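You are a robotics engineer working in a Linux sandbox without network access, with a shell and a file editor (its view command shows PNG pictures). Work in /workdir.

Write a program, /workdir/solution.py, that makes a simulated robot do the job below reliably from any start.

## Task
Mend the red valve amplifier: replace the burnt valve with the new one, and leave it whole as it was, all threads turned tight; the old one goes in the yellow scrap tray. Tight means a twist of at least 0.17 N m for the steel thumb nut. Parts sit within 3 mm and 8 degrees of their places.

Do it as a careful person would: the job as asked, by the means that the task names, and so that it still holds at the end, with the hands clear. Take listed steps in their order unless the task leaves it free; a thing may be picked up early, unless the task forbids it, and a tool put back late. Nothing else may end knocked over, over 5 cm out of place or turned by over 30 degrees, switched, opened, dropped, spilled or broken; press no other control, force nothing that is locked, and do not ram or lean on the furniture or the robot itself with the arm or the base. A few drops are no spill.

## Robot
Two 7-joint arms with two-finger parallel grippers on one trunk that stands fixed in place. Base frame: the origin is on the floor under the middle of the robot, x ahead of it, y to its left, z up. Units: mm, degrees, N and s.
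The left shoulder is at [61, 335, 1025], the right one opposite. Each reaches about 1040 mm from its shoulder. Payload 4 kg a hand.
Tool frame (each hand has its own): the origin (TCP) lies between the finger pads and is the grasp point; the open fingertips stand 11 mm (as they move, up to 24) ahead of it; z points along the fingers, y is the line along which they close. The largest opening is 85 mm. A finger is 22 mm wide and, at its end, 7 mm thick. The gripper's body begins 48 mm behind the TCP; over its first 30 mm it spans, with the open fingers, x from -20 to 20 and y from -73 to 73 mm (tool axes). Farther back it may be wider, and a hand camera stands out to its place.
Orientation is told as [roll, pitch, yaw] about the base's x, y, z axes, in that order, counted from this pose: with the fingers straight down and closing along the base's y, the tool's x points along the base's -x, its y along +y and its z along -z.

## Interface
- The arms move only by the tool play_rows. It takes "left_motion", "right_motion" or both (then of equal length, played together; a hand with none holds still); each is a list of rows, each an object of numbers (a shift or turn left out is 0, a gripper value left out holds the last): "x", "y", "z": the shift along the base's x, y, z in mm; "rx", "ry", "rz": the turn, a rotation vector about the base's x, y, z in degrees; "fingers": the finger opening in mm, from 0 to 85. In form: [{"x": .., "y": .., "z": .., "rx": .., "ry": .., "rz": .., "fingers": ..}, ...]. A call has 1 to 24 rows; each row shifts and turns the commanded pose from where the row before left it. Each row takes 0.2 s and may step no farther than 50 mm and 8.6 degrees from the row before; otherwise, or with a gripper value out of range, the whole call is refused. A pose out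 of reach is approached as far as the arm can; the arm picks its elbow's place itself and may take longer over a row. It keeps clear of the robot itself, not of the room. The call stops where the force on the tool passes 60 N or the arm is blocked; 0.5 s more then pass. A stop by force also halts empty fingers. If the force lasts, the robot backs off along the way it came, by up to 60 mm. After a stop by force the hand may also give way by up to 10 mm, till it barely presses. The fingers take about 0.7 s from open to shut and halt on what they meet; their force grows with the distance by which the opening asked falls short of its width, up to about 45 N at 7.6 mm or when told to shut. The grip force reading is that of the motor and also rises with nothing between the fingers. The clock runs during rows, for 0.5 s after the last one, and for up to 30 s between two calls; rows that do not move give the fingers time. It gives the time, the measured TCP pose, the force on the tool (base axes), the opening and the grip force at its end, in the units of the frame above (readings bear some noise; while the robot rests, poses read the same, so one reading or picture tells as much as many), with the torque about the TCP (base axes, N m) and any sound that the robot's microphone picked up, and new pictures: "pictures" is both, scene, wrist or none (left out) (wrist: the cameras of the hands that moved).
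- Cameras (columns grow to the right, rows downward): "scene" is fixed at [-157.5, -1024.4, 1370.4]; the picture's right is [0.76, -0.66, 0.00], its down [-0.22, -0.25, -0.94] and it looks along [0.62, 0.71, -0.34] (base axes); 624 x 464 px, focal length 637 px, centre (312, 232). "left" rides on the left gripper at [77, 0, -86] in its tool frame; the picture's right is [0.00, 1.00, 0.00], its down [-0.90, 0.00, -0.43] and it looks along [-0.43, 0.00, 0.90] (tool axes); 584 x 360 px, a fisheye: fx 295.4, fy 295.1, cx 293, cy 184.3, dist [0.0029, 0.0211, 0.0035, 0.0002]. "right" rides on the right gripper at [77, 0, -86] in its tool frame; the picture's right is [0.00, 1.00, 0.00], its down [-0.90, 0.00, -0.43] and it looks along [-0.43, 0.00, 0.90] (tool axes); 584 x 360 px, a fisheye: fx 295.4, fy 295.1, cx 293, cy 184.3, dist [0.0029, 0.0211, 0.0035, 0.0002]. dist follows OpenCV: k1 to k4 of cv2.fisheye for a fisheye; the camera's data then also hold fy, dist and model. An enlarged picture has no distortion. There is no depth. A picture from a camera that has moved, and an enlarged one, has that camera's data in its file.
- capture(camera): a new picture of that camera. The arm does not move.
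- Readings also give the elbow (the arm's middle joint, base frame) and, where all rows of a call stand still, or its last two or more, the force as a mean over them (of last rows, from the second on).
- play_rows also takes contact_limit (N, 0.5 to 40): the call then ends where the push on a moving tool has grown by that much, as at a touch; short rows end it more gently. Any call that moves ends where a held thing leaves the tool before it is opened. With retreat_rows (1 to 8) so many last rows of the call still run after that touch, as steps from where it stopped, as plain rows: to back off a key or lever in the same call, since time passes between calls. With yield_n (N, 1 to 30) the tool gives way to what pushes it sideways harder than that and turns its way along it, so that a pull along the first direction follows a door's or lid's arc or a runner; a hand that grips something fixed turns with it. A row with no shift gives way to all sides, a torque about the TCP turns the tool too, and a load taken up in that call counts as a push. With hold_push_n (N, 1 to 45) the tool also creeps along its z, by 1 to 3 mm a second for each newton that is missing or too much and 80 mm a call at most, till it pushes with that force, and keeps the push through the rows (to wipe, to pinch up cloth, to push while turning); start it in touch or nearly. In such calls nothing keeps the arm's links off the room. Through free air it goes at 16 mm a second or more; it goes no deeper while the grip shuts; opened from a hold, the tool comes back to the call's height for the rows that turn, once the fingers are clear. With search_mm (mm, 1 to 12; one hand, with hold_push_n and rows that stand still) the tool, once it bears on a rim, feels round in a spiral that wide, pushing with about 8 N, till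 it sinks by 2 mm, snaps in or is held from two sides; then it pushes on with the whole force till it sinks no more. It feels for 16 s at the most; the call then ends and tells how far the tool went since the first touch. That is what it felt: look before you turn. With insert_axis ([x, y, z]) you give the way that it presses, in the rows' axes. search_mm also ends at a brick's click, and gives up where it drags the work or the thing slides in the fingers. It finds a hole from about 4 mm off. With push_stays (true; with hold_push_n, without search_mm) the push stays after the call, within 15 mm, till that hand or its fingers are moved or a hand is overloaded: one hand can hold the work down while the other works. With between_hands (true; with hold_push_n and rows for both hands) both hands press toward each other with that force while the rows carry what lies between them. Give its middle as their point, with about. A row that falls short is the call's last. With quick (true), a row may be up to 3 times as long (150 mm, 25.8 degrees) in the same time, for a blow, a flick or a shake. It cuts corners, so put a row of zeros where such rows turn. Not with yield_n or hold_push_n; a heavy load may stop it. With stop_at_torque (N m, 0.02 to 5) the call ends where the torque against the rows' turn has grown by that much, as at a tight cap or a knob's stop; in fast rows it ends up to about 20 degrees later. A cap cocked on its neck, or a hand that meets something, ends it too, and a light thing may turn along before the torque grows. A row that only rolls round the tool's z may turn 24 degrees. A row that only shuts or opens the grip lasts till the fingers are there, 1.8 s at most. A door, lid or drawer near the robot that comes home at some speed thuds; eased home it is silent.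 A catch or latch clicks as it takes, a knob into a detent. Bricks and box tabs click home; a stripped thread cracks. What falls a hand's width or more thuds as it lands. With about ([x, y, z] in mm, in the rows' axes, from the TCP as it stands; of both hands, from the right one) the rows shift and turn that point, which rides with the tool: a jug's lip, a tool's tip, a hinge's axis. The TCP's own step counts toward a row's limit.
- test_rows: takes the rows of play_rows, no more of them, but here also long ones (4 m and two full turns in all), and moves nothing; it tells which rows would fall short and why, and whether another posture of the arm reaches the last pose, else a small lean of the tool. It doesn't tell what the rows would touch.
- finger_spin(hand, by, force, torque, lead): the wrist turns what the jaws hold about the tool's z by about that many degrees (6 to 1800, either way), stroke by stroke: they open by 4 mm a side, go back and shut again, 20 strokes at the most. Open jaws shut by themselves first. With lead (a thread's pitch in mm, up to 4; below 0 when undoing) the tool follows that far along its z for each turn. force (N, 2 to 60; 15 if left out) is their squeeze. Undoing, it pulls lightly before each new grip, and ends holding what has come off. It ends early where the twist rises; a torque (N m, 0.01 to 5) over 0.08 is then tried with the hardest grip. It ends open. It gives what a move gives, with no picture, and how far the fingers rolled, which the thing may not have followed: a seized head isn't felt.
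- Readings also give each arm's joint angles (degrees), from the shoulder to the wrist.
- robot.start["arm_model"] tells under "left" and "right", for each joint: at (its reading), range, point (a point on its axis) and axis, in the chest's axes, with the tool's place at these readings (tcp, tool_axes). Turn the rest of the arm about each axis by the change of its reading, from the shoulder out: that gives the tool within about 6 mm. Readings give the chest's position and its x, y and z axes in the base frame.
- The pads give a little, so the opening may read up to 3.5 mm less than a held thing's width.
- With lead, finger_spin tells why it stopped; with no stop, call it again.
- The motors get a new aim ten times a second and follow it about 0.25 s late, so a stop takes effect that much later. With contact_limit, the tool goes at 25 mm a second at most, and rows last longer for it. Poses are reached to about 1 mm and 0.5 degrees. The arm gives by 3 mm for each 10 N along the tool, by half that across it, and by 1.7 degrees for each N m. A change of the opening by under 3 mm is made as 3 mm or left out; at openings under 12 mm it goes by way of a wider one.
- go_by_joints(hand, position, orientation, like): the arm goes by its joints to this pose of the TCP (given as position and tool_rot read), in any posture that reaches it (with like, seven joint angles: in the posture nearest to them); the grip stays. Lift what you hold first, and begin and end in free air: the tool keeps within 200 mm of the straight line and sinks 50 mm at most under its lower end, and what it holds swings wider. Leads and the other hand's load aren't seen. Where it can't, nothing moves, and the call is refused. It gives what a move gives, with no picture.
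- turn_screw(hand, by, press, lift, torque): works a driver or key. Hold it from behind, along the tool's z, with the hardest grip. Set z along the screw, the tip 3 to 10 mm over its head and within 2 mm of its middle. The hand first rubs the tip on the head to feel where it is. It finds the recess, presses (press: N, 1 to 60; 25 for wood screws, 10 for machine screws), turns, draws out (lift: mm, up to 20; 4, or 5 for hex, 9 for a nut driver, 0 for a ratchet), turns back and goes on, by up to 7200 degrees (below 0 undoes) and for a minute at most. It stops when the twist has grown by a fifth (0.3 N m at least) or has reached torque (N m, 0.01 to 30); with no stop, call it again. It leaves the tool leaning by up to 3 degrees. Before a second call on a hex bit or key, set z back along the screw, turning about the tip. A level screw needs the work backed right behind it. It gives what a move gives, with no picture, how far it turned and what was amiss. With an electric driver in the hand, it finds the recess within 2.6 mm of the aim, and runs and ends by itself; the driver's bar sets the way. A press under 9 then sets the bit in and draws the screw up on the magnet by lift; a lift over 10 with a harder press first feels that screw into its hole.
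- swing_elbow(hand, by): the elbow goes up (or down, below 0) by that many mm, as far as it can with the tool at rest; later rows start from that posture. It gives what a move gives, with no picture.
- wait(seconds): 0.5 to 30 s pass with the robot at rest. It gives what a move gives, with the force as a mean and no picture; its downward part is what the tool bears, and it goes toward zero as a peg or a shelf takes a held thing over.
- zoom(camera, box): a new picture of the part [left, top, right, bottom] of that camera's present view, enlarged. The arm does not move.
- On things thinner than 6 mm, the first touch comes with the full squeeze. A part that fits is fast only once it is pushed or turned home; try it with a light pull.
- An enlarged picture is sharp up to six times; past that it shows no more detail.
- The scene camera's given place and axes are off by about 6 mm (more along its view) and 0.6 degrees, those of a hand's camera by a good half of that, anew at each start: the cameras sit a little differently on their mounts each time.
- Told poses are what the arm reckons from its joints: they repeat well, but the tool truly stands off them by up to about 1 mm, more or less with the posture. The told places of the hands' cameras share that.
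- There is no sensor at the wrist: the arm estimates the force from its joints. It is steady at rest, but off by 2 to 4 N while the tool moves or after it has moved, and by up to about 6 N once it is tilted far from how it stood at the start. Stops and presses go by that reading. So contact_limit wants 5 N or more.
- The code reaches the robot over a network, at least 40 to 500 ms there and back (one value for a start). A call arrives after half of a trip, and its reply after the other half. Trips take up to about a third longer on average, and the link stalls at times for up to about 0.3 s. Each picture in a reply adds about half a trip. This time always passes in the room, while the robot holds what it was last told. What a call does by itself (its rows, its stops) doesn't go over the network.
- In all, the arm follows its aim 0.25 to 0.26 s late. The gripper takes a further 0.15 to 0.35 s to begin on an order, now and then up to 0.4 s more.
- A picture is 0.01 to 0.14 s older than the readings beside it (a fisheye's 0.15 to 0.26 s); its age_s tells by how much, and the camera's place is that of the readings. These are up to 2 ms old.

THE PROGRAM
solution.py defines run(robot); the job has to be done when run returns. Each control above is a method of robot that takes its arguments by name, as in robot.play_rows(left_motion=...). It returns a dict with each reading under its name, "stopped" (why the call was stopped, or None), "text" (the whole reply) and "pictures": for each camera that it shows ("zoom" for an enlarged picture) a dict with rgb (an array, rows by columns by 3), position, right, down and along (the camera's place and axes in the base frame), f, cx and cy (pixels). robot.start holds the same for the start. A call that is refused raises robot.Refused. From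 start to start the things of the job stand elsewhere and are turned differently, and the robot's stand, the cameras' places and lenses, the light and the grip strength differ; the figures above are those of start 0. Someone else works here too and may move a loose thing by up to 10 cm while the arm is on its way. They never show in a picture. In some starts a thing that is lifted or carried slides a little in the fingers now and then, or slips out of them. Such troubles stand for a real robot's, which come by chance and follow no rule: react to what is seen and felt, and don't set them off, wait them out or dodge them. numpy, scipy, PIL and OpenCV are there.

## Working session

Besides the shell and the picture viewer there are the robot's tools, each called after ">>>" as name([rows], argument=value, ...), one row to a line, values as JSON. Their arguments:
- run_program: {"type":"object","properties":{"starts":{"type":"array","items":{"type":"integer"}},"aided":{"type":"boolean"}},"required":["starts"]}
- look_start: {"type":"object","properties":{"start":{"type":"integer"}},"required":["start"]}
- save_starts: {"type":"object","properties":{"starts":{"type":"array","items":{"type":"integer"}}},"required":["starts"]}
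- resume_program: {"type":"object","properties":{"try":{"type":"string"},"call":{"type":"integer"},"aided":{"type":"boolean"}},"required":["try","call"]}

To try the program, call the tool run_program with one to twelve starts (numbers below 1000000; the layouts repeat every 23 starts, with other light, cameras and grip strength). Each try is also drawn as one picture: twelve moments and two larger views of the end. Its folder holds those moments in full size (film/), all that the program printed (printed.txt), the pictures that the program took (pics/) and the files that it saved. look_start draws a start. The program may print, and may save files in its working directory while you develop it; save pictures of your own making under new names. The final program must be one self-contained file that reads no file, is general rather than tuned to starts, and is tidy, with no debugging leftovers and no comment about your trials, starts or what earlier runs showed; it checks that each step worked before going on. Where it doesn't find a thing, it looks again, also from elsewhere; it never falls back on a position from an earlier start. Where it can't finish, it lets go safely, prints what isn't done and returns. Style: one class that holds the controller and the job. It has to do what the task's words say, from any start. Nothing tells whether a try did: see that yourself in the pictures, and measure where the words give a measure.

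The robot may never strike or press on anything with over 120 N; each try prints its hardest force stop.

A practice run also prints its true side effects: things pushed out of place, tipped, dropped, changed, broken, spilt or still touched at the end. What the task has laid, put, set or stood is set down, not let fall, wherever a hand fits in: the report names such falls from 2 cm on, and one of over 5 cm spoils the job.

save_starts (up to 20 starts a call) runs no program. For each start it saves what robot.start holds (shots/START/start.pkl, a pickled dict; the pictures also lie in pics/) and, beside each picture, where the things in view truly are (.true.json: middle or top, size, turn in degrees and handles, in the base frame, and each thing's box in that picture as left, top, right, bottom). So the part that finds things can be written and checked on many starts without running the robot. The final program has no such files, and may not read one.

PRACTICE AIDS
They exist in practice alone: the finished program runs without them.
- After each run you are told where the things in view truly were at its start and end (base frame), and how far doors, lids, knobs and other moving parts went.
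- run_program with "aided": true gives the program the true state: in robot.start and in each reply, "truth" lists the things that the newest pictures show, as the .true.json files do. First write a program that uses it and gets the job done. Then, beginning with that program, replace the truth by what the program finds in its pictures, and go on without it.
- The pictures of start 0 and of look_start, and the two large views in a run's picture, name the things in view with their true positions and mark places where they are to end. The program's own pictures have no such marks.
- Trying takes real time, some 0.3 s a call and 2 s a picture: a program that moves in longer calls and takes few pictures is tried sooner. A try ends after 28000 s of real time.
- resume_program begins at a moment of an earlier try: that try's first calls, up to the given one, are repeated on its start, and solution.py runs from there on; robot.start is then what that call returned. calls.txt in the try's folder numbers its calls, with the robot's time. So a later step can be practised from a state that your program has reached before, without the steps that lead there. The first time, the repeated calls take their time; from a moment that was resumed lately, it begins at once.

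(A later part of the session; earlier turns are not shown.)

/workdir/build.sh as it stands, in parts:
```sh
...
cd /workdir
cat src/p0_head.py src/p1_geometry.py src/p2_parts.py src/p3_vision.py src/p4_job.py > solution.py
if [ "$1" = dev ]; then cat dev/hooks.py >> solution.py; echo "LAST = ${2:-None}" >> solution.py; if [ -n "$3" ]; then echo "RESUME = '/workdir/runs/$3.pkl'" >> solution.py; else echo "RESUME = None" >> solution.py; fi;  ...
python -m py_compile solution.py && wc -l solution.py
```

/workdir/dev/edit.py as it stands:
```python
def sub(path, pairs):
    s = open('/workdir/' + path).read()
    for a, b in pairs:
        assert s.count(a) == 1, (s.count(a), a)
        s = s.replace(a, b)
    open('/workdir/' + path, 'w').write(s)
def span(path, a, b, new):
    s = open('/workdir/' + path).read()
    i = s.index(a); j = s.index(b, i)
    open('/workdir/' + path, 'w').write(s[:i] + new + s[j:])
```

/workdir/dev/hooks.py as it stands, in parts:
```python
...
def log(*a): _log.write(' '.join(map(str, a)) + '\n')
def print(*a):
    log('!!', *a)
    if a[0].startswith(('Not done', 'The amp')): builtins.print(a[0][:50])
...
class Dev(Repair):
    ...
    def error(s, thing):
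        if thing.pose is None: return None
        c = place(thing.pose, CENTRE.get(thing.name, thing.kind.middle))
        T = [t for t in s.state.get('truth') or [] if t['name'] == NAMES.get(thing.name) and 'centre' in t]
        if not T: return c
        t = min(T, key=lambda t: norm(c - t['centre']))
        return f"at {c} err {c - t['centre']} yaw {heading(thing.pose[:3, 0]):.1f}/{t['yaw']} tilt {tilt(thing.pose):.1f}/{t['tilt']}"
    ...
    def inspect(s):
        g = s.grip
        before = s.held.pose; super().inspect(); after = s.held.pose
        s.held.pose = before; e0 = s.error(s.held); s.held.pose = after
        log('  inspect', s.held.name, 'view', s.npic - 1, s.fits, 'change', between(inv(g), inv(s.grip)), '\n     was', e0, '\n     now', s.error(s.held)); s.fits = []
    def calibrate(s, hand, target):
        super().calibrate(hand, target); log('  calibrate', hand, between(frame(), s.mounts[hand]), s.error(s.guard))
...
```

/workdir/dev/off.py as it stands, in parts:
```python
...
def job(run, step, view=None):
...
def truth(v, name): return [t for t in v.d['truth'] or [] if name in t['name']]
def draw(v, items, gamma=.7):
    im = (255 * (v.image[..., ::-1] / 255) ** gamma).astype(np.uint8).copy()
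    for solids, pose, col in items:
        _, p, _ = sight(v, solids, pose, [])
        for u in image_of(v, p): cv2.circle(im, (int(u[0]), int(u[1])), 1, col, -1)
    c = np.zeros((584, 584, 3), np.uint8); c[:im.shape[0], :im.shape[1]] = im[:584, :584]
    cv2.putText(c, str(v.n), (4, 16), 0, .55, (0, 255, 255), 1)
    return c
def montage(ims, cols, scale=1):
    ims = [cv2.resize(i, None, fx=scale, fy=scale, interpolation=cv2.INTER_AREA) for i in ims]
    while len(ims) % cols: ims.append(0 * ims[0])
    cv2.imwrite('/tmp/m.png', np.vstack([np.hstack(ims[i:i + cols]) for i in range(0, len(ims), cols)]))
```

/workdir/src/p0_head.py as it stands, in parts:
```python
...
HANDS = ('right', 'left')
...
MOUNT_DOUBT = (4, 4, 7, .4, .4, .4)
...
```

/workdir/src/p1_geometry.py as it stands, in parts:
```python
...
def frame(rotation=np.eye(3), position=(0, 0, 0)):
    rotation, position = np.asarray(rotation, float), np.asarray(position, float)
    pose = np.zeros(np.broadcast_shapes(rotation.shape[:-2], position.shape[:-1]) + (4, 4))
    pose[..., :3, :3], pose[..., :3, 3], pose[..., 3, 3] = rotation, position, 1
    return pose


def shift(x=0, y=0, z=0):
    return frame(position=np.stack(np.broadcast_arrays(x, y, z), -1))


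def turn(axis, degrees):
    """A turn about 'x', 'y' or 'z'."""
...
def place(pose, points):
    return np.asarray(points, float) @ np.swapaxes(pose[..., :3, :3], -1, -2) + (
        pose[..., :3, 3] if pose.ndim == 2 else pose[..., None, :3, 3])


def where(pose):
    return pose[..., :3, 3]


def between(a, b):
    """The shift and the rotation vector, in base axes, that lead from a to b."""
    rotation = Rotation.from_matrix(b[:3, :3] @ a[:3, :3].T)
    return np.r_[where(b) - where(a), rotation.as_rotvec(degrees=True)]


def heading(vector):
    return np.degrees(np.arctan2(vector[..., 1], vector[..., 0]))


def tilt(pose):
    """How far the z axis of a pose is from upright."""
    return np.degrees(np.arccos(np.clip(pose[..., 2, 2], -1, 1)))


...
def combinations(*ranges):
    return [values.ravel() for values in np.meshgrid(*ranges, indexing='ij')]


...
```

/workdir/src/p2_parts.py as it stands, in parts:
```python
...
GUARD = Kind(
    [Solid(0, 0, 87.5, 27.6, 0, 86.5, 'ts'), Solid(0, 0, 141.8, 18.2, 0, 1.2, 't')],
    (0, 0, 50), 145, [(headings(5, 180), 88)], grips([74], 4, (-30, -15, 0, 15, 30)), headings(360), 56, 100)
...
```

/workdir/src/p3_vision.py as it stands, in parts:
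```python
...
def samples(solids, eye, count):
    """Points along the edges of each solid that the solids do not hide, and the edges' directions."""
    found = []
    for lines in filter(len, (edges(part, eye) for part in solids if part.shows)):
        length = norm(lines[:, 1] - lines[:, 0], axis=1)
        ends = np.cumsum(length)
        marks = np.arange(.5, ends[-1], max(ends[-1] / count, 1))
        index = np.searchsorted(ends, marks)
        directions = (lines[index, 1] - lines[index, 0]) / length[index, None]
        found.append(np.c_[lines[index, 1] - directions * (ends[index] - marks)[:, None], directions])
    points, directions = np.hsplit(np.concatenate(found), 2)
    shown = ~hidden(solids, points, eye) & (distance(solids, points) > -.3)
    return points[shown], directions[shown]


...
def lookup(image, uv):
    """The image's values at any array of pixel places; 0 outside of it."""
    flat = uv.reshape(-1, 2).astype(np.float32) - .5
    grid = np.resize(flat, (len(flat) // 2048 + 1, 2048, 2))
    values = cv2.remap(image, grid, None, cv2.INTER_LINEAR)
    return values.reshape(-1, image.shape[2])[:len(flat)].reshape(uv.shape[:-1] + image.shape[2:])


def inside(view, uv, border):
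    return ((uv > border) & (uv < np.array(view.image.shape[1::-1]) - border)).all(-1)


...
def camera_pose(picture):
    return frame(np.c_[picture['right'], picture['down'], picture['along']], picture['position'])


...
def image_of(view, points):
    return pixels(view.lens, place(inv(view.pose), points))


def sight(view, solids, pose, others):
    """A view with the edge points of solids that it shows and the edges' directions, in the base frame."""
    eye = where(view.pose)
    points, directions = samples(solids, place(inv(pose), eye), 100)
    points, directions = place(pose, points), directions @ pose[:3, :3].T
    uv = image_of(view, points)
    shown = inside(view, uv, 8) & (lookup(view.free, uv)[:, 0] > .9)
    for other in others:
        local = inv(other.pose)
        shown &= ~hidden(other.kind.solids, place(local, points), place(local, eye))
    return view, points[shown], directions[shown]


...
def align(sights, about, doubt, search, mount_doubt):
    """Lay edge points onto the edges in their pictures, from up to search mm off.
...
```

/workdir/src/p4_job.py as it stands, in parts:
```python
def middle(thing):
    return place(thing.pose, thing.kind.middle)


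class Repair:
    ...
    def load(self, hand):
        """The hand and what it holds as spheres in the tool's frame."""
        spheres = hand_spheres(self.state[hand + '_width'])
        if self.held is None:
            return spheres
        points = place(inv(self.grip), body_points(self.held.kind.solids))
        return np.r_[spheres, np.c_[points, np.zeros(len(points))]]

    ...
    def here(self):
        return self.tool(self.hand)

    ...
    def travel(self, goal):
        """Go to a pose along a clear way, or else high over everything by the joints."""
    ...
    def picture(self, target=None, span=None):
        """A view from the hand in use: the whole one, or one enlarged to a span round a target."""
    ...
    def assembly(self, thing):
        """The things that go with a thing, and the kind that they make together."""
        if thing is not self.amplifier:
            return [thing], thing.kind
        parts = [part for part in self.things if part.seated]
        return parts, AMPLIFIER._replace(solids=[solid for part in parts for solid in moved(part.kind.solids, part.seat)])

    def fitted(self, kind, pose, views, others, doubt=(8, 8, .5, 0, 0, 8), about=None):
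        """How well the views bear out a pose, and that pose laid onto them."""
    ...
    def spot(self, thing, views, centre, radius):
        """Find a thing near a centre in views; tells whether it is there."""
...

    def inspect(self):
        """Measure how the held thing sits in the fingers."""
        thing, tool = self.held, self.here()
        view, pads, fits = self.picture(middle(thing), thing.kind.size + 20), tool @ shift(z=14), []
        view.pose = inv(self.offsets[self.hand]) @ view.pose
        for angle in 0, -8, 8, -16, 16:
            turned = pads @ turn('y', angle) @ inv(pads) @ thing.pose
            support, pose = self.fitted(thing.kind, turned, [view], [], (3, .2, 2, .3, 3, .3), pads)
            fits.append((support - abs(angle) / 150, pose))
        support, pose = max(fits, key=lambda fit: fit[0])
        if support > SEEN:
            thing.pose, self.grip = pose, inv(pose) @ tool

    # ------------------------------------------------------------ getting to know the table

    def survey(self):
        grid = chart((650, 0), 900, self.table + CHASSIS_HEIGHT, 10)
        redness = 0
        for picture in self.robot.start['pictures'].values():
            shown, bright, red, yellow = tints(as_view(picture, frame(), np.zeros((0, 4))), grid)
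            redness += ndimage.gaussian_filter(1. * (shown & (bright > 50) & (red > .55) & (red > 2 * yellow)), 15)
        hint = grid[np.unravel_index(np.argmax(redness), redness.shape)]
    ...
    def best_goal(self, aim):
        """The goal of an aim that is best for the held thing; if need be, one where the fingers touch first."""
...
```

```bash
cd /workdir && grep -h "calibrate" runs/027_start*/log.txt | cut -c1-150; grep -n "calibrate\|spot amp\|spot scrap" runs/027_start54/log.txt | head -12 | cut -c1-200; python - <<'EOF'
import pickle
s=pickle.load(open('/workdir/shots/0/start.pkl','rb')); print(s['arm_model']['right']['range'])
EOF
```

```text
  calibrate left [ 0.5  1.4 -2.6  0.3  0.4 -0.1] at [599.3  38.2 840. ] err [ 0.3  0.2 -0. ] yaw -105.2/-105.0 tilt 0.0/0
  calibrate right [-0.9 -1.5  4.2 -0.1 -0.2 -0. ] at [598.5  38.6 840.1] err [-0.5  0.6  0.1] yaw -104.8/-105.0 tilt 0.0/0
  calibrate right [ 1.5 -0.3  2.2  0.2  0.2  0.2] at [641.1 -57.1 840.3] err [-0.9 -0.1  0.3] yaw -95.7/-96.0 tilt 0.0/0
  calibrate left [ 0.9  0.3  3.4 -0.1 -0.4  0.2] at [641.8 -57.1 840.2] err [-0.2 -0.1  0.2] yaw -95.4/-96.0 tilt 0.0/0
  calibrate right [2.6 1.2 6.9 0.1 0.1 0.2] at [638.8 -58.  842.4] err [-3.2 -1.   2.4] yaw -95.9/-96.0 tilt 0.0/0
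  calibrate left [ 1.   1.6  1.7 -0.2 -0.4  0.3] at [640.2 -56.2 841.7] err [-1.8  0.8  1.7] yaw -95.4/-96.0 tilt 0.0/0
  calibrate left [-0.7  1.   2.4 -0.1  0.  -0.2] at [584.9  31.6 840.1] err [-0.1  0.6  0.1] yaw -105.5/-106.0 tilt 0.0/0
  calibrate right [ 0.2  3.4 -3.5  0.   0.1  0.1] at [584.7  30.6 839.6] err [-0.3 -0.4 -0.4] yaw -105.5/-106.0 tilt 0.0/0
  calibrate left [-1.5  2.4  8.7 -0.1  0.1 -0.1] at [577.1  19.8 840.2] err [-1.9 -0.2  0.2] yaw -87.4/-87.0 tilt 0.0/0
  calibrate right [ 0.7 -1.1  5.3  0.  -0.2  0.1] at [577.2  21.  840.2] err [-1.8  1.   0.2] yaw -86.8/-87.0 tilt 0.0/0
  calibrate left [-2.8  2.4 -0.3  0.2 -0.4  0.2] at [627.6  39.4 839.6] err [-0.4 -0.6 -0.4] yaw -74.0/-74.0 tilt 0.0/0
  calibrate right [ 0.1 -0.3  4.8 -0.2  0.1  0.1] at [628.8  41.  839.7] err [ 0.8  1.  -0.3] yaw -74.0/-74.0 tilt 0.0/0
  calibrate left [ 1.6  3.3 -9.8 -0.1 -0.2 -0.1] at [601.4  40.4 839.6] err [ 0.4  0.4 -0.4] yaw -75.4/-75.0 tilt 0.0/0
  calibrate right [-1.4 -0.9  7.2 -0.  -0.2  0.3] at [603.7  38.2 840.1] err [ 2.7 -1.8  0.1] yaw -75.4/-75.0 tilt 0.0/0
  calibrate left [ 0.7 -2.2 -3.1  0.2 -0.3 -0. ] at [661.1  45.2 839.9] err [ 0.1  1.2 -0.1] yaw -88.7/-89.0 tilt 0.0/0
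  calibrate right [-0.4  1.3  8.4 -0.1 -0.1 -0. ] at [660.4  43.5 839.8] err [-0.6 -0.5 -0.2] yaw -88.8/-89.0 tilt 0.0/0
  calibrate left [ 1.6 -0.  -2.8  0.   0.  -0. ] at [650.2  49.6 839.9] err [-0.8 -0.4 -0.1] yaw -75.4/-75.0 tilt 0.0/0
  calibrate right [-1.3 -2.2 -3.1  0.1  0.2  0.1] at [651.   48.8 840.1] err [ 0.  -1.2  0.1] yaw -75.3/-75.0 tilt 0.0/0
  calibrate left [-0.  -0.9 -4.8 -0.1 -0.1 -0. ] at [599.1  37.2 839.7] err [ 0.1  0.2 -0.3] yaw -74.6/-75.0 tilt 0.0/0
  calibrate right [ 1.  -0.2  4.6  0.2 -0.1  0.2] at [599.1  36.6 839.6] err [ 0.1 -0.4 -0.4] yaw -74.8/-75.0 tilt 0.0/0
  calibrate right [ 2.2 -1.7  1.9  0.3 -0.4 -0.2] at [ 532.3 -369.   839.7] err [-0.7 -0.  -0.3] yaw -142.8/-143.0 tilt 0.0/0
  calibrate right [1.8 0.7 3.8 0.5 0.1 0. ] at [608.7 -25.4 840.1] err [-0.3 -0.4  0.1] yaw -81.6/-82.0 tilt 0.0/0
  calibrate left [ 0.1  2.  -4.7 -0.1 -0.3  0. ] at [608.8 -25.5 839.6] err [-0.2 -0.5 -0.4] yaw -81.7/-82.0 tilt 0.0/0
  calibrate right [ 1.8  0.   1.8  0.  -0.1 -0. ] at [ 669.6 -103.6  839.9] err [ 0.6  0.4 -0.1] yaw -102.9/-103.0 tilt 0.0/0
  calibrate left [-1.6  3.6 -3.5 -0.  -0.2 -0.1] at [ 668.5 -103.4  839.7] err [-0.5  0.6 -0.3] yaw -102.9/-103.0 tilt 0.0/0
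4:  spot amplifier r130 right views [0, 1] True [0.13, 0.23, 0.84, 0.17, 0.12, 0.15, 0.11, 0.12, 0.15, 0.11, 0.13, 0.11] at [668.2 -60.5 799.1] err [-2.8 -0.5  0.1] yaw -95.7/-96.0 tilt 0.0/0 cpu 4.8
5:  spot amplifier r25 right views [2, 3] True [0.84] at [668.5 -60.6 799.1] err [-2.5 -0.6  0.1] yaw -95.6/-96.0 tilt 0.0/0 cpu 0.2
6:  calibrate right [ 1.5 -0.3  2.2  0.2  0.2  0.2] at [641.1 -57.1 840.3] err [-0.9 -0.1  0.3] yaw -95.7/-96.0 tilt 0.0/0
7:  calibrate left [ 0.9  0.3  3.4 -0.1 -0.4  0.2] at [641.8 -57.1 840.2] err [-0.2 -0.1  0.2] yaw -95.4/-96.0 tilt 0.0/0
8:  spot scrap tray r130 left views [14, 15] True [0.72, 0.72, 0.35, 0.35, 0.17, 0.17, 0.13, 0.13, 0.26, 0.26, 0.21, 0.21] at [882.6 175.4 766.7] err [-0.4  1.4  1.7] yaw 74.4/-106.0 tilt 0.0/0 cpu 1.
9:  spot scrap tray r25 left views [16, 17] True [0.81] at [883.  173.9 766.7] err [ 0.  -0.1  1.7] yaw 74.3/-106.0 tilt 0.0/0 cpu 0.1
40:  spot amplifier r25 right views [58, 59] False [0.48, 0.46, 0.11, 0.12, 0.14, 0.16, 0.1, 0.08, 0.08, 0.06, 0.08, 0.1, 0.08] at [670.6 -59.9 799.2] err [-0.4  0.1  0.2] yaw -95.4/-96.0 tilt 0.0/0 c
41:  spot amplifier r130 right views [60, 61] True [0.53, 0.12, 0.52, 0.53, 0.15, 0.1, 0.11, 0.1, 0.11, 0.09, 0.12, 0.18, 0.12] at [671.6 -61.  800.6] err [ 0.6 -1.   1.6] yaw -95.8/-96.0 tilt 0.0/0 c
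42:  spot amplifier r25 right views [62, 63] True [0.68] at [670.5 -61.5 802.7] err [-0.5 -1.5  3.7] yaw -95.9/-96.0 tilt 0.0/0 cpu 0.2
43:  calibrate right [2.6 1.2 6.9 0.1 0.1 0.2] at [638.8 -58.  842.4] err [-3.2 -1.   2.4] yaw -95.9/-96.0 tilt 0.0/0
44:  calibrate left [ 1.   1.6  1.7 -0.2 -0.4  0.3] at [640.2 -56.2 841.7] err [-1.8  0.8  1.7] yaw -95.4/-96.0 tilt 0.0/0
45:  spot scrap tray r25 left views [74, 75] True [0.82] at [881.4 174.1 767.2] err [-1.6  0.1  2.2] yaw 74.3/-106.0 tilt 0.0/0 cpu 0.1
[[-175.0, 175.0], [-126.0, 126.0], [-175.0, 175.0], [2.0, 145.0], [-175.0, 175.0], [-117.0, 117.0], [-175.0, 175.0]]
```

```bash
cd /workdir && cat > dev/calib.py <<'EOF'
exec(open('/workdir/dev/off.py').read())
import re
def sets(pattern):
    for d in sorted(glob.glob('/workdir/runs/'+pattern)):
        R=os.path.basename(d); L=open(d+'/log.txt').read().split('calibrate')
        if len(L)<2 or not os.path.exists(d+'/state1.pkl'): continue
        n=int(re.findall(r'views \[\d+, (\d+)\]',L[0])[-1])+1
        vs=[load(R,k) for k in range(n,n+3)]; yield R,vs
        for k in range(n+3,n+9):
            v=load(R,k)
            if v.d['hand']!=vs[0].d['hand']: yield R,[v,load(R,k+1),load(R,k+2)]; break
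def prep(R,vs):
    j=job(R,1,vs[0]); parts,kind=j.assembly(j.amplifier); 
    tcp=np.mean([where(v.d['tool']) for v in vs],0)
    target=middle(min(j.nuts,key=lambda nut:norm(middle(nut)-j.shoulders[vs[0].d['hand']])))
    T=truth(vs[0],'guard')[0]
    return j,kind,target,np.array(T['centre'])
def cal(j,kind,target,vs,z0,rounds,doubt=MOUNT_DOUBT):
    pose=j.amplifier.pose; mount=shift(z=z0); base=[v.pose for v in vs]
    for r in range(rounds):
        for v,b in zip(vs,base): v.pose=b@mount
        sights=[sight(v,kind.solids,pose,[]) for v in vs]
        motion,m,support=align(sights,shift(*target),(10,10,1,0,0,3),14 if r==0 else 2,doubt)
        pose=motion@pose; mount=mount@m
    for v,b in zip(vs,base): v.pose=b
    return pose,mount,support
if __name__=='__main__':
  for R,vs in sets(sys.argv[1]):
    j,kind,target,c=prep(R,vs); out=[]
    for z0,rounds in (0,1),(0,3),(-7,2),(7,2):
        pose,mount,support=cal(j,kind,target,vs,z0,rounds)
        e=place(pose,[0,0,44])-c
        out.append(f"{mount[2,3]:5.1f} s{support.mean():.2f} e{norm(e[:2]):.1f},{e[2]:4.1f}")
    print(R[4:],vs[0].d['hand'][0],' | '.join(out),flush=True)
EOF
python dev/calib.py '027_start[4-6]*' > /tmp/b1.txt & python dev/calib.py '027_start[7-8]*' > /tmp/b2.txt; wait; cat /tmp/b1.txt /tmp/b2.txt
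```

```text
start49 l  -2.6 s0.88 e0.4,-0.0 |  -2.6 s0.90 e0.7, 0.1 |  -2.7 s0.90 e0.6, 0.1 |  -2.5 s0.89 e0.6,-0.1
start49 r   4.2 s0.88 e0.8, 0.1 |   4.2 s0.88 e0.8, 0.1 |   3.9 s0.88 e1.0, 0.4 |   4.3 s0.87 e0.8, 0.0
start54 r   2.2 s0.56 e1.0, 0.3 |   9.0 s0.88 e1.4, 0.0 |  -0.1 s0.52 e2.7,-0.6 |   9.2 s0.88 e1.4,-0.1
start54 l   3.4 s0.88 e0.3, 0.2 |   3.7 s0.87 e0.6,-0.1 |  -5.1 s0.52 e1.7, 0.5 |   3.7 s0.88 e0.5,-0.0
start57 l   2.4 s0.89 e0.6, 0.1 |   2.5 s0.90 e0.7, 0.1 |   2.4 s0.91 e0.6, 0.2 |   2.5 s0.91 e0.6, 0.0
start57 r  -3.5 s0.89 e0.5,-0.4 |  -3.1 s0.87 e0.5,-0.6 |  -3.3 s0.87 e0.7,-0.4 |  -3.2 s0.87 e0.6,-0.6
start59 l   8.7 s0.86 e1.9, 0.2 |   9.1 s0.89 e2.0, 0.0 |   8.9 s0.87 e1.9, 0.1 |   9.1 s0.89 e2.1, 0.0
start59 r   5.3 s0.88 e2.0, 0.2 |   5.8 s0.88 e1.6,-0.2 |  -3.2 s0.55 e1.7, 0.0 |   5.7 s0.88 e1.8,-0.0
start65 l  -0.3 s0.91 e0.7,-0.4 |  -0.1 s0.90 e0.9,-0.6 |  -0.4 s0.90 e0.8,-0.3 |  -0.1 s0.90 e0.8,-0.6
start65 r   4.8 s0.86 e1.3,-0.3 |   4.7 s0.88 e1.3,-0.2 |  -5.2 s0.56 e1.2,-0.0 |   4.8 s0.88 e1.4,-0.3
start68 l  -9.8 s0.89 e0.5,-0.4 | -10.2 s0.92 e0.7,-0.2 | -10.3 s0.91 e0.8,-0.2 | -10.0 s0.91 e0.5,-0.4
start68 r   7.2 s0.87 e3.3, 0.1 |   6.9 s0.88 e3.3, 0.5 |  -1.0 s0.52 e3.0,-0.0 |   7.2 s0.88 e3.4, 0.2
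start70 l  -3.1 s0.91 e1.2,-0.1 |  -3.2 s0.90 e1.1,-0.0 |  -3.3 s0.91 e1.2, 0.0 |  -3.1 s0.91 e1.2,-0.2
start70 r   8.4 s0.87 e0.8,-0.2 |   8.6 s0.88 e0.8,-0.3 |  -0.3 s0.53 e2.7,-0.1 |   8.7 s0.88 e0.8,-0.3
start73 l  -2.8 s0.91 e0.9,-0.1 |  -2.5 s0.91 e0.8,-0.3 |  -2.8 s0.91 e0.8,-0.2 |  -2.6 s0.91 e0.9,-0.3
start73 r  -3.1 s0.87 e1.2, 0.1 |  -3.1 s0.88 e1.1, 0.2 |  -3.2 s0.88 e1.1, 0.2 |  -3.0 s0.88 e1.1, 0.1
start76 l  -4.8 s0.91 e0.2,-0.3 |  -4.6 s0.91 e0.3,-0.6 |  -5.0 s0.91 e0.3,-0.3 |  -4.6 s0.91 e0.4,-0.6
start76 r   4.6 s0.86 e0.4,-0.4 |   4.9 s0.89 e0.9,-0.5 |  -5.0 s0.55 e2.2,-0.7 |   4.8 s0.89 e0.9,-0.5
start79 r   1.9 s0.85 e0.7,-0.3 |   2.2 s0.88 e0.8,-0.6 |   2.1 s0.88 e0.8,-0.4 |   2.2 s0.88 e0.8,-0.5
start83 r   3.8 s0.85 e0.5, 0.1 |   3.9 s0.87 e0.5, 0.1 |   3.8 s0.86 e0.6, 0.2 |   4.0 s0.86 e0.5, 0.0
start83 l  -4.7 s0.91 e0.6,-0.4 |  -4.7 s0.91 e0.4,-0.5 |  -4.8 s0.91 e0.5,-0.4 |  -4.7 s0.91 e0.4,-0.5
start85 r   1.8 s0.88 e0.7,-0.1 |   2.1 s0.88 e1.0,-0.4 |   1.9 s0.88 e0.8,-0.2 |   2.0 s0.88 e0.9,-0.3
start85 l  -3.5 s0.90 e0.7,-0.3 |  -3.7 s0.90 e1.1,-0.1 |  -3.7 s0.90 e1.1,-0.2 |  -3.5 s0.90 e0.9,-0.3
```

```bash
cd /workdir && cat > /tmp/v.py <<'EOF'
exec(open('/workdir/dev/off.py').read())
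for R,z in ('027_start54',9.1),('027_start68',-10.1),('027_start79',2.2),('027_start76',-4.7):
    out=[]
    for err in -18,-14,14,18:
        for ids in (0,1),(2,3):
            vs=[load(R,n) for n in ids]; j=job(R,0,vs[0]); j.hand=vs[0].d['hand']; j.doubts={h:MOUNT_DOUBT for h in HANDS}
            for v in vs: v.pose=v.pose@shift(z=z-err)
            c=np.array(truth(vs[0],'amplifier')[0]['centre'])
            sup=[]; f=j.fitted; j.fitted=lambda *a,**k:(lambda r:(sup.append(r[0]),r)[1])(f(*a,**k))
            j.spot(j.amplifier,vs,c,60 if ids[0]==0 else 25)
            out.append(f'{err}:{max(sup):.2f}')
    print(R,out,flush=True)
EOF
python /tmp/v.py
```

```text
027_start54 ['-18:0.15', '-18:0.23', '-14:0.24', '-14:0.34', '14:0.84', '14:0.83', '18:0.84', '18:0.42']
027_start68 ['-18:0.22', '-18:0.72', '-14:0.28', '-14:0.85', '14:0.87', '14:0.85', '18:0.86', '18:0.86']
027_start79 ['-18:0.35', '-18:0.42', '-14:0.40', '-14:0.57', '14:0.78', '14:0.79', '18:0.79', '18:0.78']
027_start76 ['-18:0.23', '-18:0.44', '-14:0.22', '-14:0.85', '14:0.84', '14:0.84', '18:0.83', '18:0.82']
```

```bash
cd /workdir && cat > dev/insp.py <<'EOF'
exec(open('/workdir/dev/off.py').read())
import re
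TN={'new valve':'new valve','burnt valve':'burnt valve','right thumb nut':'thumb nut','left thumb nut':'thumb nut','guard':'guard','valve holder':'holder'}
CEN={'guard':(0,0,44),'valve holder':(0,0,12.5)}
def cases(name,pattern='02[57]_start*'):
    for d in sorted(glob.glob('/workdir/runs/'+pattern)):
        R=os.path.basename(d)
        for l in open(d+'/log.txt'):
            m=re.match(r'  inspect (.*) view (\d+)',l)
            if m and name in m[1]:
                v=load(R,int(m[2])); j=job(R,1,v); j.hand=v.d['hand']; j.offsets={h:frame() for h in HANDS}
                v.pose=camera_pose(v.lens)@j.mounts[j.hand]
                j.held=next(t for t in j.things if t.name==m[1]); j.grip=v.d['grip']; j.here=lambda v=v:v.d['tool']; j.picture=lambda *a,v=v:v
                T=truth(v,TN[m[1]])
                if not T: continue
                t=min(T,key=lambda t:norm(middle(j.held)-t['centre']))
                yield R,int(m[2]),j,t
def err(j,t): return place(j.held.pose,CEN.get(j.held.name,j.held.kind.middle))-t['centre']
if __name__=='__main__':
  for name in sys.argv[1:]:
    o=[]
    for R,n,j,t in cases(name):
        g,p=j.grip,j.held.pose; e0=err(j,t); j.inspect(); e1=err(j,t); t1=tilt(j.held.pose)
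        row=[norm(e0[:2]),abs(e0[2]),norm(e1[:2]),abs(e1[2])]
        if norm(between(g,j.grip))>3 or norm(e0)>3.5: print('  ',R,n,e0.round(1),'->',e1.round(1),round(t1,1),t['tilt'])
        for dz in 7,13:
            j.held.pose=shift(z=dz)@p; j.grip=inv(j.held.pose)@j.here(); j.inspect(); e=err(j,t); row+=[norm(e[:2]),abs(e[2])]
        o.append(row)
    o=np.array(o); print(name,len(o),'cols: was xy z | now xy z | slid7 xy z | slid13 xy z'); print(np.percentile(o,[50,80,95],axis=0).round(1))
EOF
python dev/insp.py "new valve" guard > /tmp/b1.txt & python dev/insp.py nut > /tmp/b2.txt; wait; cat /tmp/b1.txt /tmp/b2.txt | grep -v "^   02"
```

```text
new valve 33 cols: was xy z | now xy z | slid7 xy z | slid13 xy z
[[ 1.2  0.8  1.6  1.   1.5  3.4  1.4 12.4]
 [ 3.   1.5  3.   2.2  3.2  7.4  4.4 13.4]
 [ 4.9  3.2  5.2  4.4  4.   8.6  5.5 13.9]]
guard 46 cols: was xy z | now xy z | slid7 xy z | slid13 xy z
[[ 0.8  0.9  1.   0.9  2.8  7.4  3.3 12.8]
 [ 1.1  1.9  1.5  2.2  4.4  8.4  4.8 15. ]
 [ 2.   7.5  4.2  6.5  5.8 14.5  6.5 20.5]]
nut 79 cols: was xy z | now xy z | slid7 xy z | slid13 xy z
[[ 0.7  0.8  0.9  1.2  5.6  4.7  7.5  8.7]
 [ 1.   1.6  1.1  2.   6.4  5.9  8.6 12.4]
 [ 1.7  2.3  1.9  2.6  7.   7.3  9.2 13.6]]
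```

```bash
cd /workdir && cat > /tmp/e.py <<'EOF'
exec(open('/workdir/dev/edit.py').read())
span('src/p4_job.py', "    def inspect(self):", "    # ------------------------------------------------------------ getting to know", '''    def inspect(self):
        """Tells whether the held thing has sunk or swung in the fingers, and if so notes how it sits now."""
        thing, tool = self.held, self.here()
        view, fits = self.picture(middle(thing), thing.kind.size + 20), []
        view.pose = inv(self.offsets[self.hand]) @ view.pose
        pads = shift(*place(tool, [0, 0, 14])) @ turn('z', heading(tool[:3, 1]) - 90)
        for sink, angle in zip(*combinations((0, 6, 12), (0, -8, 8, -16, 16))):
            guess = pads @ shift(z=-sink) @ turn('y', angle) @ inv(pads) @ thing.pose
            support, pose = self.fitted(thing.kind, guess, [view], [], (1, .2, 3, .3, 1.5, .3), pads)
            change = between(pads, pose @ inv(thing.pose) @ pads)
            fits.append((support - norm(change * [3, 3, 1, 2, 2, 2]) / 150, norm(change), pose))
        support, change, pose = max(fits, key=lambda fit: fit[0])
        if support < .4 or change < 4:
            return False
        thing.pose, self.grip = pose, inv(pose) @ tool
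        return True

''')
EOF
python /tmp/e.py; python dev/insp.py "new valve" guard > /tmp/b1.txt & python dev/insp.py nut burnt > /tmp/b2.txt; wait; cat /tmp/b1.txt /tmp/b2.txt
```

```text
   025_start65 63 [-0.6  3.4  2.1] -> [-0.3  2.   1.5] 7.4 8
   027_start68 58 [ 1.9 -2.1  2.7] -> [ 1.9 -2.1  2.7] 0.3 2
   027_start68 62 [ 1.4 -0.4  4.1] -> [ 1.7 -1.3  3.8] 6.7 6
   027_start68 63 [ 1.9 -3.   5.3] -> [ 1.9 -3.   5.3] 0.2 2
   027_start68 73 [ 1.6 -2.7  2. ] -> [ 1.6 -2.7  2. ] 0.4 2
   027_start85 56 [ 4.7 -2.   1.5] -> [ 4.7 -2.   1.5] 0.2 8
   027_start85 60 [ 4.3 -0.   2.5] -> [ 4.3 -0.   2.5] 0.3 9
   027_start85 62 [ 5.2 -0.4  1. ] -> [ 5.2 -0.4  1. ] 0.3 7
   027_start85 66 [ 0.8  4.7 -1.1] -> [ 0.8  4.7 -1.1] 0.3 6
new valve 33 cols: was xy z | now xy z | slid7 xy z | slid13 xy z
[[1.2 0.8 1.2 0.8 1.5 1.2 1.5 1.6]
 [3.  1.5 2.6 1.5 2.6 2.4 2.6 3.5]
 [4.9 3.2 4.9 3.1 5.  4.7 4.5 4.9]]
   025_start66 37 [-0.6  0.7  8. ] -> [-0.1  2.8  0.9] 7.0 0
   025_start66 61 [0.4 0.1 0.6] -> [ 0.4  2.8 -4.1] 7.4 0
   027_start70 66 [0.5 0.4 1.9] -> [ 0.5  1.9 -4.4] 2.2 0
   027_start76 37 [-0.  -0.6  6.1] -> [-0.  -0.7 -2.3] 0.1 0
   027_start76 61 [ 0.6 -0.5 13.4] -> [ 0.6 -1.1 -1.1] 0.2 0
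   027_start76 62 [-2.1  7.2 11.6] -> [-2.1  7.2 11.6] 0.1 10
   027_start85 37 [-0.   0.9  6.2] -> [ 0.4  0.4 -0.8] 0.3 0
   027_start85 38 [-1.8  3.8  6.1] -> [-1.8  3.8  6.1] 0.2 7
guard 46 cols: was xy z | now xy z | slid7 xy z | slid13 xy z
[[ 0.8  0.9  0.8  0.9  0.8  1.4  0.8  1.1]
 [ 1.1  1.9  1.2  1.8  1.3  3.2  1.3  4.4]
 [ 2.   7.5  2.8  4.3  2.7  8.2  3.2 16.2]]
   025_start64 30 [ 0.1  1.  -3.4] -> [ 0.1  1.  -3.4] 0.3 0
   027_start65 82 [-0.1 -0.7  1.6] -> [ 0.2 -1.5 -2.4] 0.2 1
   027_start76 29 [ 0.2 -0.5  0.3] -> [ 0.5 -1.2 -3.8] 0.8 0
nut 79 cols: was xy z | now xy z | slid7 xy z | slid13 xy z
[[0.7 0.8 0.7 0.8 0.7 1.5 0.8 1.5]
 [1.  1.6 1.1 1.7 1.1 2.5 1.3 2.3]
 [1.7 2.3 1.7 2.5 1.5 3.5 1.9 3.4]]
burnt 22 cols: was xy z | now xy z | slid7 xy z | slid13 xy z
[[1.  0.5 1.  0.5 0.8 1.  0.8 1. ]
 [1.3 1.2 1.3 1.2 1.5 1.9 1.5 1.9]
 [2.6 1.7 2.6 1.7 2.6 2.6 2.6 2.3]]
```

```bash
cd /workdir && sed -n '/    def inspect/,/getting to know/p' src/p4_job.py && grep -n "self.inspect()" -B4 -A4 src/p4_job.py && ls dev
```

```text
    def inspect(self):
        """Tells whether the held thing has sunk or swung in the fingers, and if so notes how it sits now."""
        thing, tool = self.held, self.here()
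        view, fits = self.picture(middle(thing), thing.kind.size + 20), []
        view.pose = inv(self.offsets[self.hand]) @ view.pose
        pads = shift(*place(tool, [0, 0, 14])) @ turn('z', heading(tool[:3, 1]) - 90)
        for sink, angle in zip(*combinations((0, 6, 12), (0, -8, 8, -16, 16))):
            guess = pads @ shift(z=-sink) @ turn('y', angle) @ inv(pads) @ thing.pose
            support, pose = self.fitted(thing.kind, guess, [view], [], (1, .2, 3, .3, 1.5, .3), pads)
            change = between(pads, pose @ inv(thing.pose) @ pads)
            fits.append((support - norm(change * [3, 3, 1, 2, 2, 2]) / 150, norm(change), pose))
        support, change, pose = max(fits, key=lambda fit: fit[0])
        if support < .4 or change < 4:
            return False
        thing.pose, self.grip = pose, inv(pose) @ tool
        return True

    # ------------------------------------------------------------ getting to know the table
552-        for _ in range(3):
553-            goal, grip = self.best_goal(aim), self.grip
554-            self.travel(shift(z=thing.kind.lift) @ goal @ grip)
555-            thing.origin = goal
556:            self.inspect()
557-            if norm(between(grip, self.grip)) < 4:
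558-                break
559-        self.settle(shift(z=thing.kind.lift) @ goal @ self.grip)
560-        base = self.base(place(goal, thing.kind.middle))
base.py
bench.py
calib.py
collect.py
dry.py
e1.py
e10.py
e11.py
e2.py
e3.py
e4.py
e5.py
e6.py
e7.py
e8.py
e9.py
edit.py
fit.py
hooks.py
insp.py
off.py
pre.py
```

```bash
cd /workdir && cat > /tmp/v.py <<'EOF'
exec(open('/workdir/dev/insp.py').read().split("if __name__")[0])
ims=[]
for R,n,j,t in cases('guard'):
    if (R,n) not in (('025_start66',37),('025_start66',61),('027_start70',66),('027_start76',61),('025_start49',37),('025_start64',67)): continue
    v=j.picture(); p=j.held.pose; sup=[]; f=j.fitted
    j.fitted=lambda *a,**k:(lambda r:(sup.append(round(float(r[0]),2)),r)[1])(f(*a,**k))
    j.inspect(); print(R,n,sup, len(sight(v,GUARD.solids,p,[])[1]), round(180-tilt(j.here())))
    im=draw(v,[])
    for pose,col in (p,(0,0,255)),(j.held.pose,(0,255,0)):
        for u in image_of(v,sight(v,GUARD.solids,pose,[])[1]): cv2.circle(im,(int(u[0]),int(u[1])),3,col,-1)
    ims.append(im)
montage(ims,3,.9)
EOF
python /tmp/v.py
```

```text
025_start49 37 [0.62, 0.42, 0.34, 0.44, 0.1, 0.61, 0.47, 0.13, 0.13, 0.1, 0.16, 0.11, 0.11, 0.1, 0.05] 32 0
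025_start64 67 [0.81, 0.41, 0.4, 0.24, 0.25, 0.85, 0.41, 0.31, 0.34, 0.22, 0.39, 0.33, 0.39, 0.27, 0.2] 33 0
025_start66 37 [0.38, 0.34, 0.5, 0.07, 0.09, 0.48, 0.29, 0.6, 0.16, 0.07, 0.44, 0.09, 0.55, 0.19, 0.06] 30 0
025_start66 61 [0.39, 0.19, 0.54, 0.19, 0.13, 0.4, 0.13, 0.65, 0.27, 0.1, 0.29, 0.24, 0.55, 0.26, 0.12] 29 0
027_start70 66 [0.0, 0.8, 0.25, 0.18, 0.19, 0.85, 0.09, 0.5, 0.12, 0.19, 0.86, 0.11, 0.44, 0.15, 0.26] 24 30
027_start76 61 [0.45, 0.4, 0.44, 0.45, 0.21, 0.49, 0.66, 0.46, 0.39, 0.25, 0.87, 0.46, 0.49, 0.22, 0.15] 30 0
```

View /tmp/m.png

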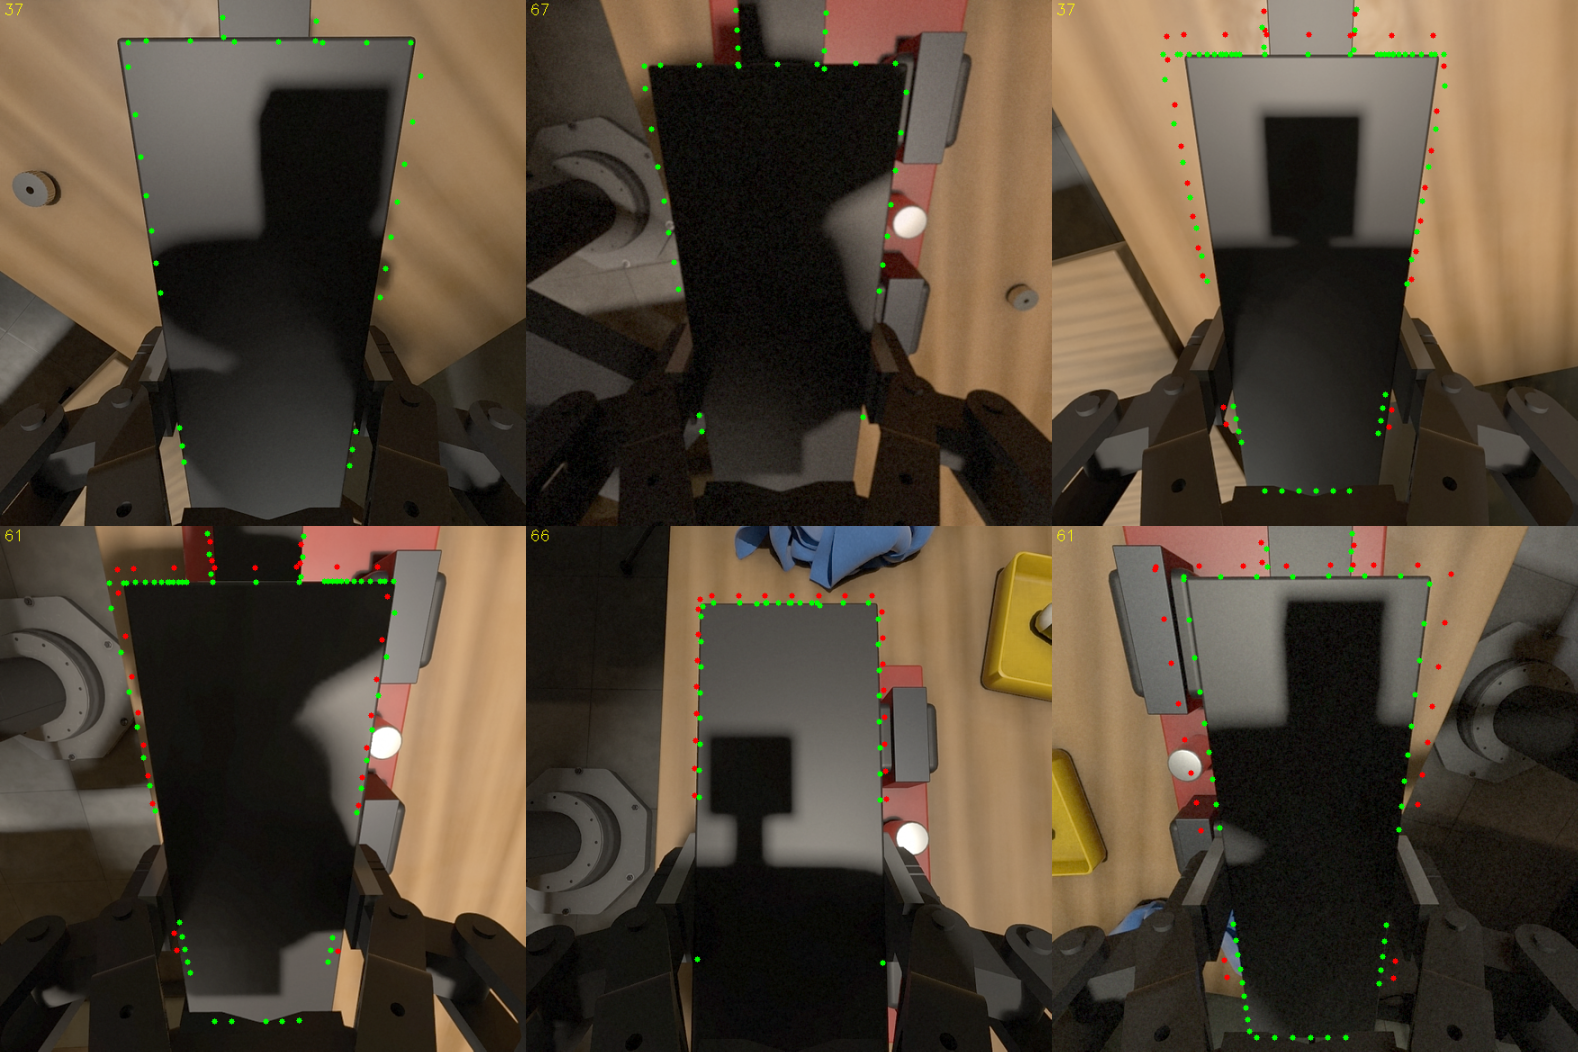

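```bash
cd /workdir && cat > /tmp/e.py <<'EOF'
exec(open('/workdir/dev/edit.py').read())
sub('src/p3_vision.py', [("        marks = np.arange(.5, ends[-1], max(ends[-1] / count, 1))\n", "        marks = np.arange(.5, ends[-1], np.clip(ends[-1] / count, 1, norm(eye) / 50))\n"),
("    shown = inside(view, uv, 8) & (lookup(view.free, uv)[:, 0] > .9)\n", "    crosswise = norm(np.cross(points - eye, directions), axis=1) > .3 * norm(points - eye, axis=1)\n    shown = inside(view, uv, 8) & (lookup(view.free, uv)[:, 0] > .9) & crosswise\n")])
sub('src/p4_job.py', [("(1, .2, 3, .3, 1.5, .3), pads)", "(1, 1, 3, .3, 1.5, .3), pads)"),
("            change = between(pads, pose @ inv(thing.pose) @ pads)\n            fits.append((support - norm(change * [3, 3, 1, 2, 2, 2]) / 150, norm(change), pose))",
 "            ahead, _, sink, _, angle, _ = between(frame(), inv(pads) @ pose @ inv(thing.pose) @ pads)\n            fits.append((support - norm([3 * ahead, sink, 2 * angle]) / 150, norm([ahead, sink, angle]), pose))"),
("""        for _ in range(3):
            goal, grip = self.best_goal(aim), self.grip
            self.travel(shift(z=thing.kind.lift) @ goal @ grip)
            thing.origin = goal
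            self.inspect()
            if norm(between(grip, self.grip)) < 4:
                break
""", """        for _ in range(3):
            goal = self.best_goal(aim)
            self.travel(shift(z=thing.kind.lift) @ goal @ self.grip)
            thing.origin = goal
            if not self.inspect():
                break
""")])
sub('dev/hooks.py', [("super().inspect(); after", "r = super().inspect(); after"), ("'\\n     now', s.error(s.held)); s.fits = []", "'\\n     now', s.error(s.held)); s.fits = []; return r"),
 ("'view', s.npic - 1, s.fits, 'change'", "'view', s.npic - 1, s.fits[::5] + [max(s.fits)], 'change'")])
EOF
python /tmp/e.py; python dev/insp.py "new valve" guard > /tmp/b1.txt & python dev/insp.py nut burnt holder > /tmp/b2.txt; wait; cat /tmp/b1.txt /tmp/b2.txt
```

```text
   025_start65 63 [-0.6  3.4  2.1] -> [-0.9  2.3  0.8] 7.6 8
   027_start68 58 [ 1.9 -2.1  2.7] -> [ 1.9 -2.1  2.7] 0.3 2
   027_start68 62 [ 1.4 -0.4  4.1] -> [ 1.8 -1.4  3.9] 6.5 6
   027_start68 63 [ 1.9 -3.   5.3] -> [ 1.9 -3.   5.3] 0.2 2
   027_start68 73 [ 1.6 -2.7  2. ] -> [ 1.6 -2.7  2. ] 0.4 2
   027_start85 56 [ 4.7 -2.   1.5] -> [ 4.7 -2.   1.5] 0.2 8
   027_start85 60 [ 4.3 -0.   2.5] -> [ 4.3 -0.   2.5] 0.3 9
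   027_start85 62 [ 5.2 -0.4  1. ] -> [ 5.2 -0.4  1. ] 0.3 7
   027_start85 66 [ 0.8  4.7 -1.1] -> [ 0.8  4.7 -1.1] 0.3 6
new valve 33 cols: was xy z | now xy z | slid7 xy z | slid13 xy z
[[1.2 0.8 1.2 0.8 1.5 1.2 1.3 1.8]
 [3.  1.5 2.7 1.5 2.6 3.6 2.7 3.7]
 [4.9 3.2 4.9 3.2 5.1 6.2 4.2 4.9]]
   025_start64 34 [ 0.4 -1.   1.8] -> [ 1.7 -0.5 -3.1] 0.8 0
   025_start66 37 [-0.6  0.7  8. ] -> [-0.1 -1.4  0.6] 0.5 0
   027_start76 37 [-0.  -0.6  6.1] -> [-0.3 -1.1 -1.7] 0.4 0
   027_start76 61 [ 0.6 -0.5 13.4] -> [ 0.3 -1.2 -1.1] 0.2 0
   027_start76 62 [-2.1  7.2 11.6] -> [-2.1  7.2 11.6] 0.1 10
   027_start85 37 [-0.   0.9  6.2] -> [ 0.9  0.6 -0.6] 0.5 0
   027_start85 38 [-1.8  3.8  6.1] -> [ 0.8  0.2 -0.6] 7.2 7
guard 46 cols: was xy z | now xy z | slid7 xy z | slid13 xy z
[[ 0.8  0.9  0.8  0.8  0.9  0.9  0.9  1.2]
 [ 1.1  1.9  1.2  1.7  1.5  2.   1.3  3.4]
 [ 2.   7.5  1.7  2.8  2.9  3.4  3.1 11.9]]
   025_start64 30 [ 0.1  1.  -3.4] -> [ 0.1  1.  -3.4] 0.3 0
   025_start65 33 [ 0.3  0.1 -0.5] -> [ 0.6 -0.1 -4.9] 0.7 0
   025_start65 94 [-0.5  0.3 -2.2] -> [-0.5  1.1 -6.8] 0.9 1
   027_start65 82 [-0.1 -0.7  1.6] -> [ 0.2 -1.5 -2.4] 0.2 1
nut 79 cols: was xy z | now xy z | slid7 xy z | slid13 xy z
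[[0.7 0.8 0.7 0.8 0.8 1.6 0.9 1.6]
 [1.  1.6 1.1 1.7 1.3 2.5 1.3 2.3]
 [1.7 2.3 1.7 3.1 1.6 4.1 1.8 3.4]]
   025_start65 43 [-1.3  0.4 -0.5] -> [-0.4  0.1 -6.2] 98.8 90
burnt 22 cols: was xy z | now xy z | slid7 xy z | slid13 xy z
[[1.  0.5 0.9 0.6 1.1 1.  1.1 1. ]
 [1.3 1.2 1.3 1.3 1.6 2.  1.6 1.9]
 [2.6 1.7 2.6 2.  2.6 2.3 2.6 2.2]]
holder 10 cols: was xy z | now xy z | slid7 xy z | slid13 xy z
[[0.7 0.5 0.7 0.5 0.8 1.  0.9 0.7]
 [1.2 0.6 1.2 0.6 1.5 1.1 1.5 1. ]
 [1.8 0.7 1.8 0.7 1.8 1.4 1.7 1.4]]
```

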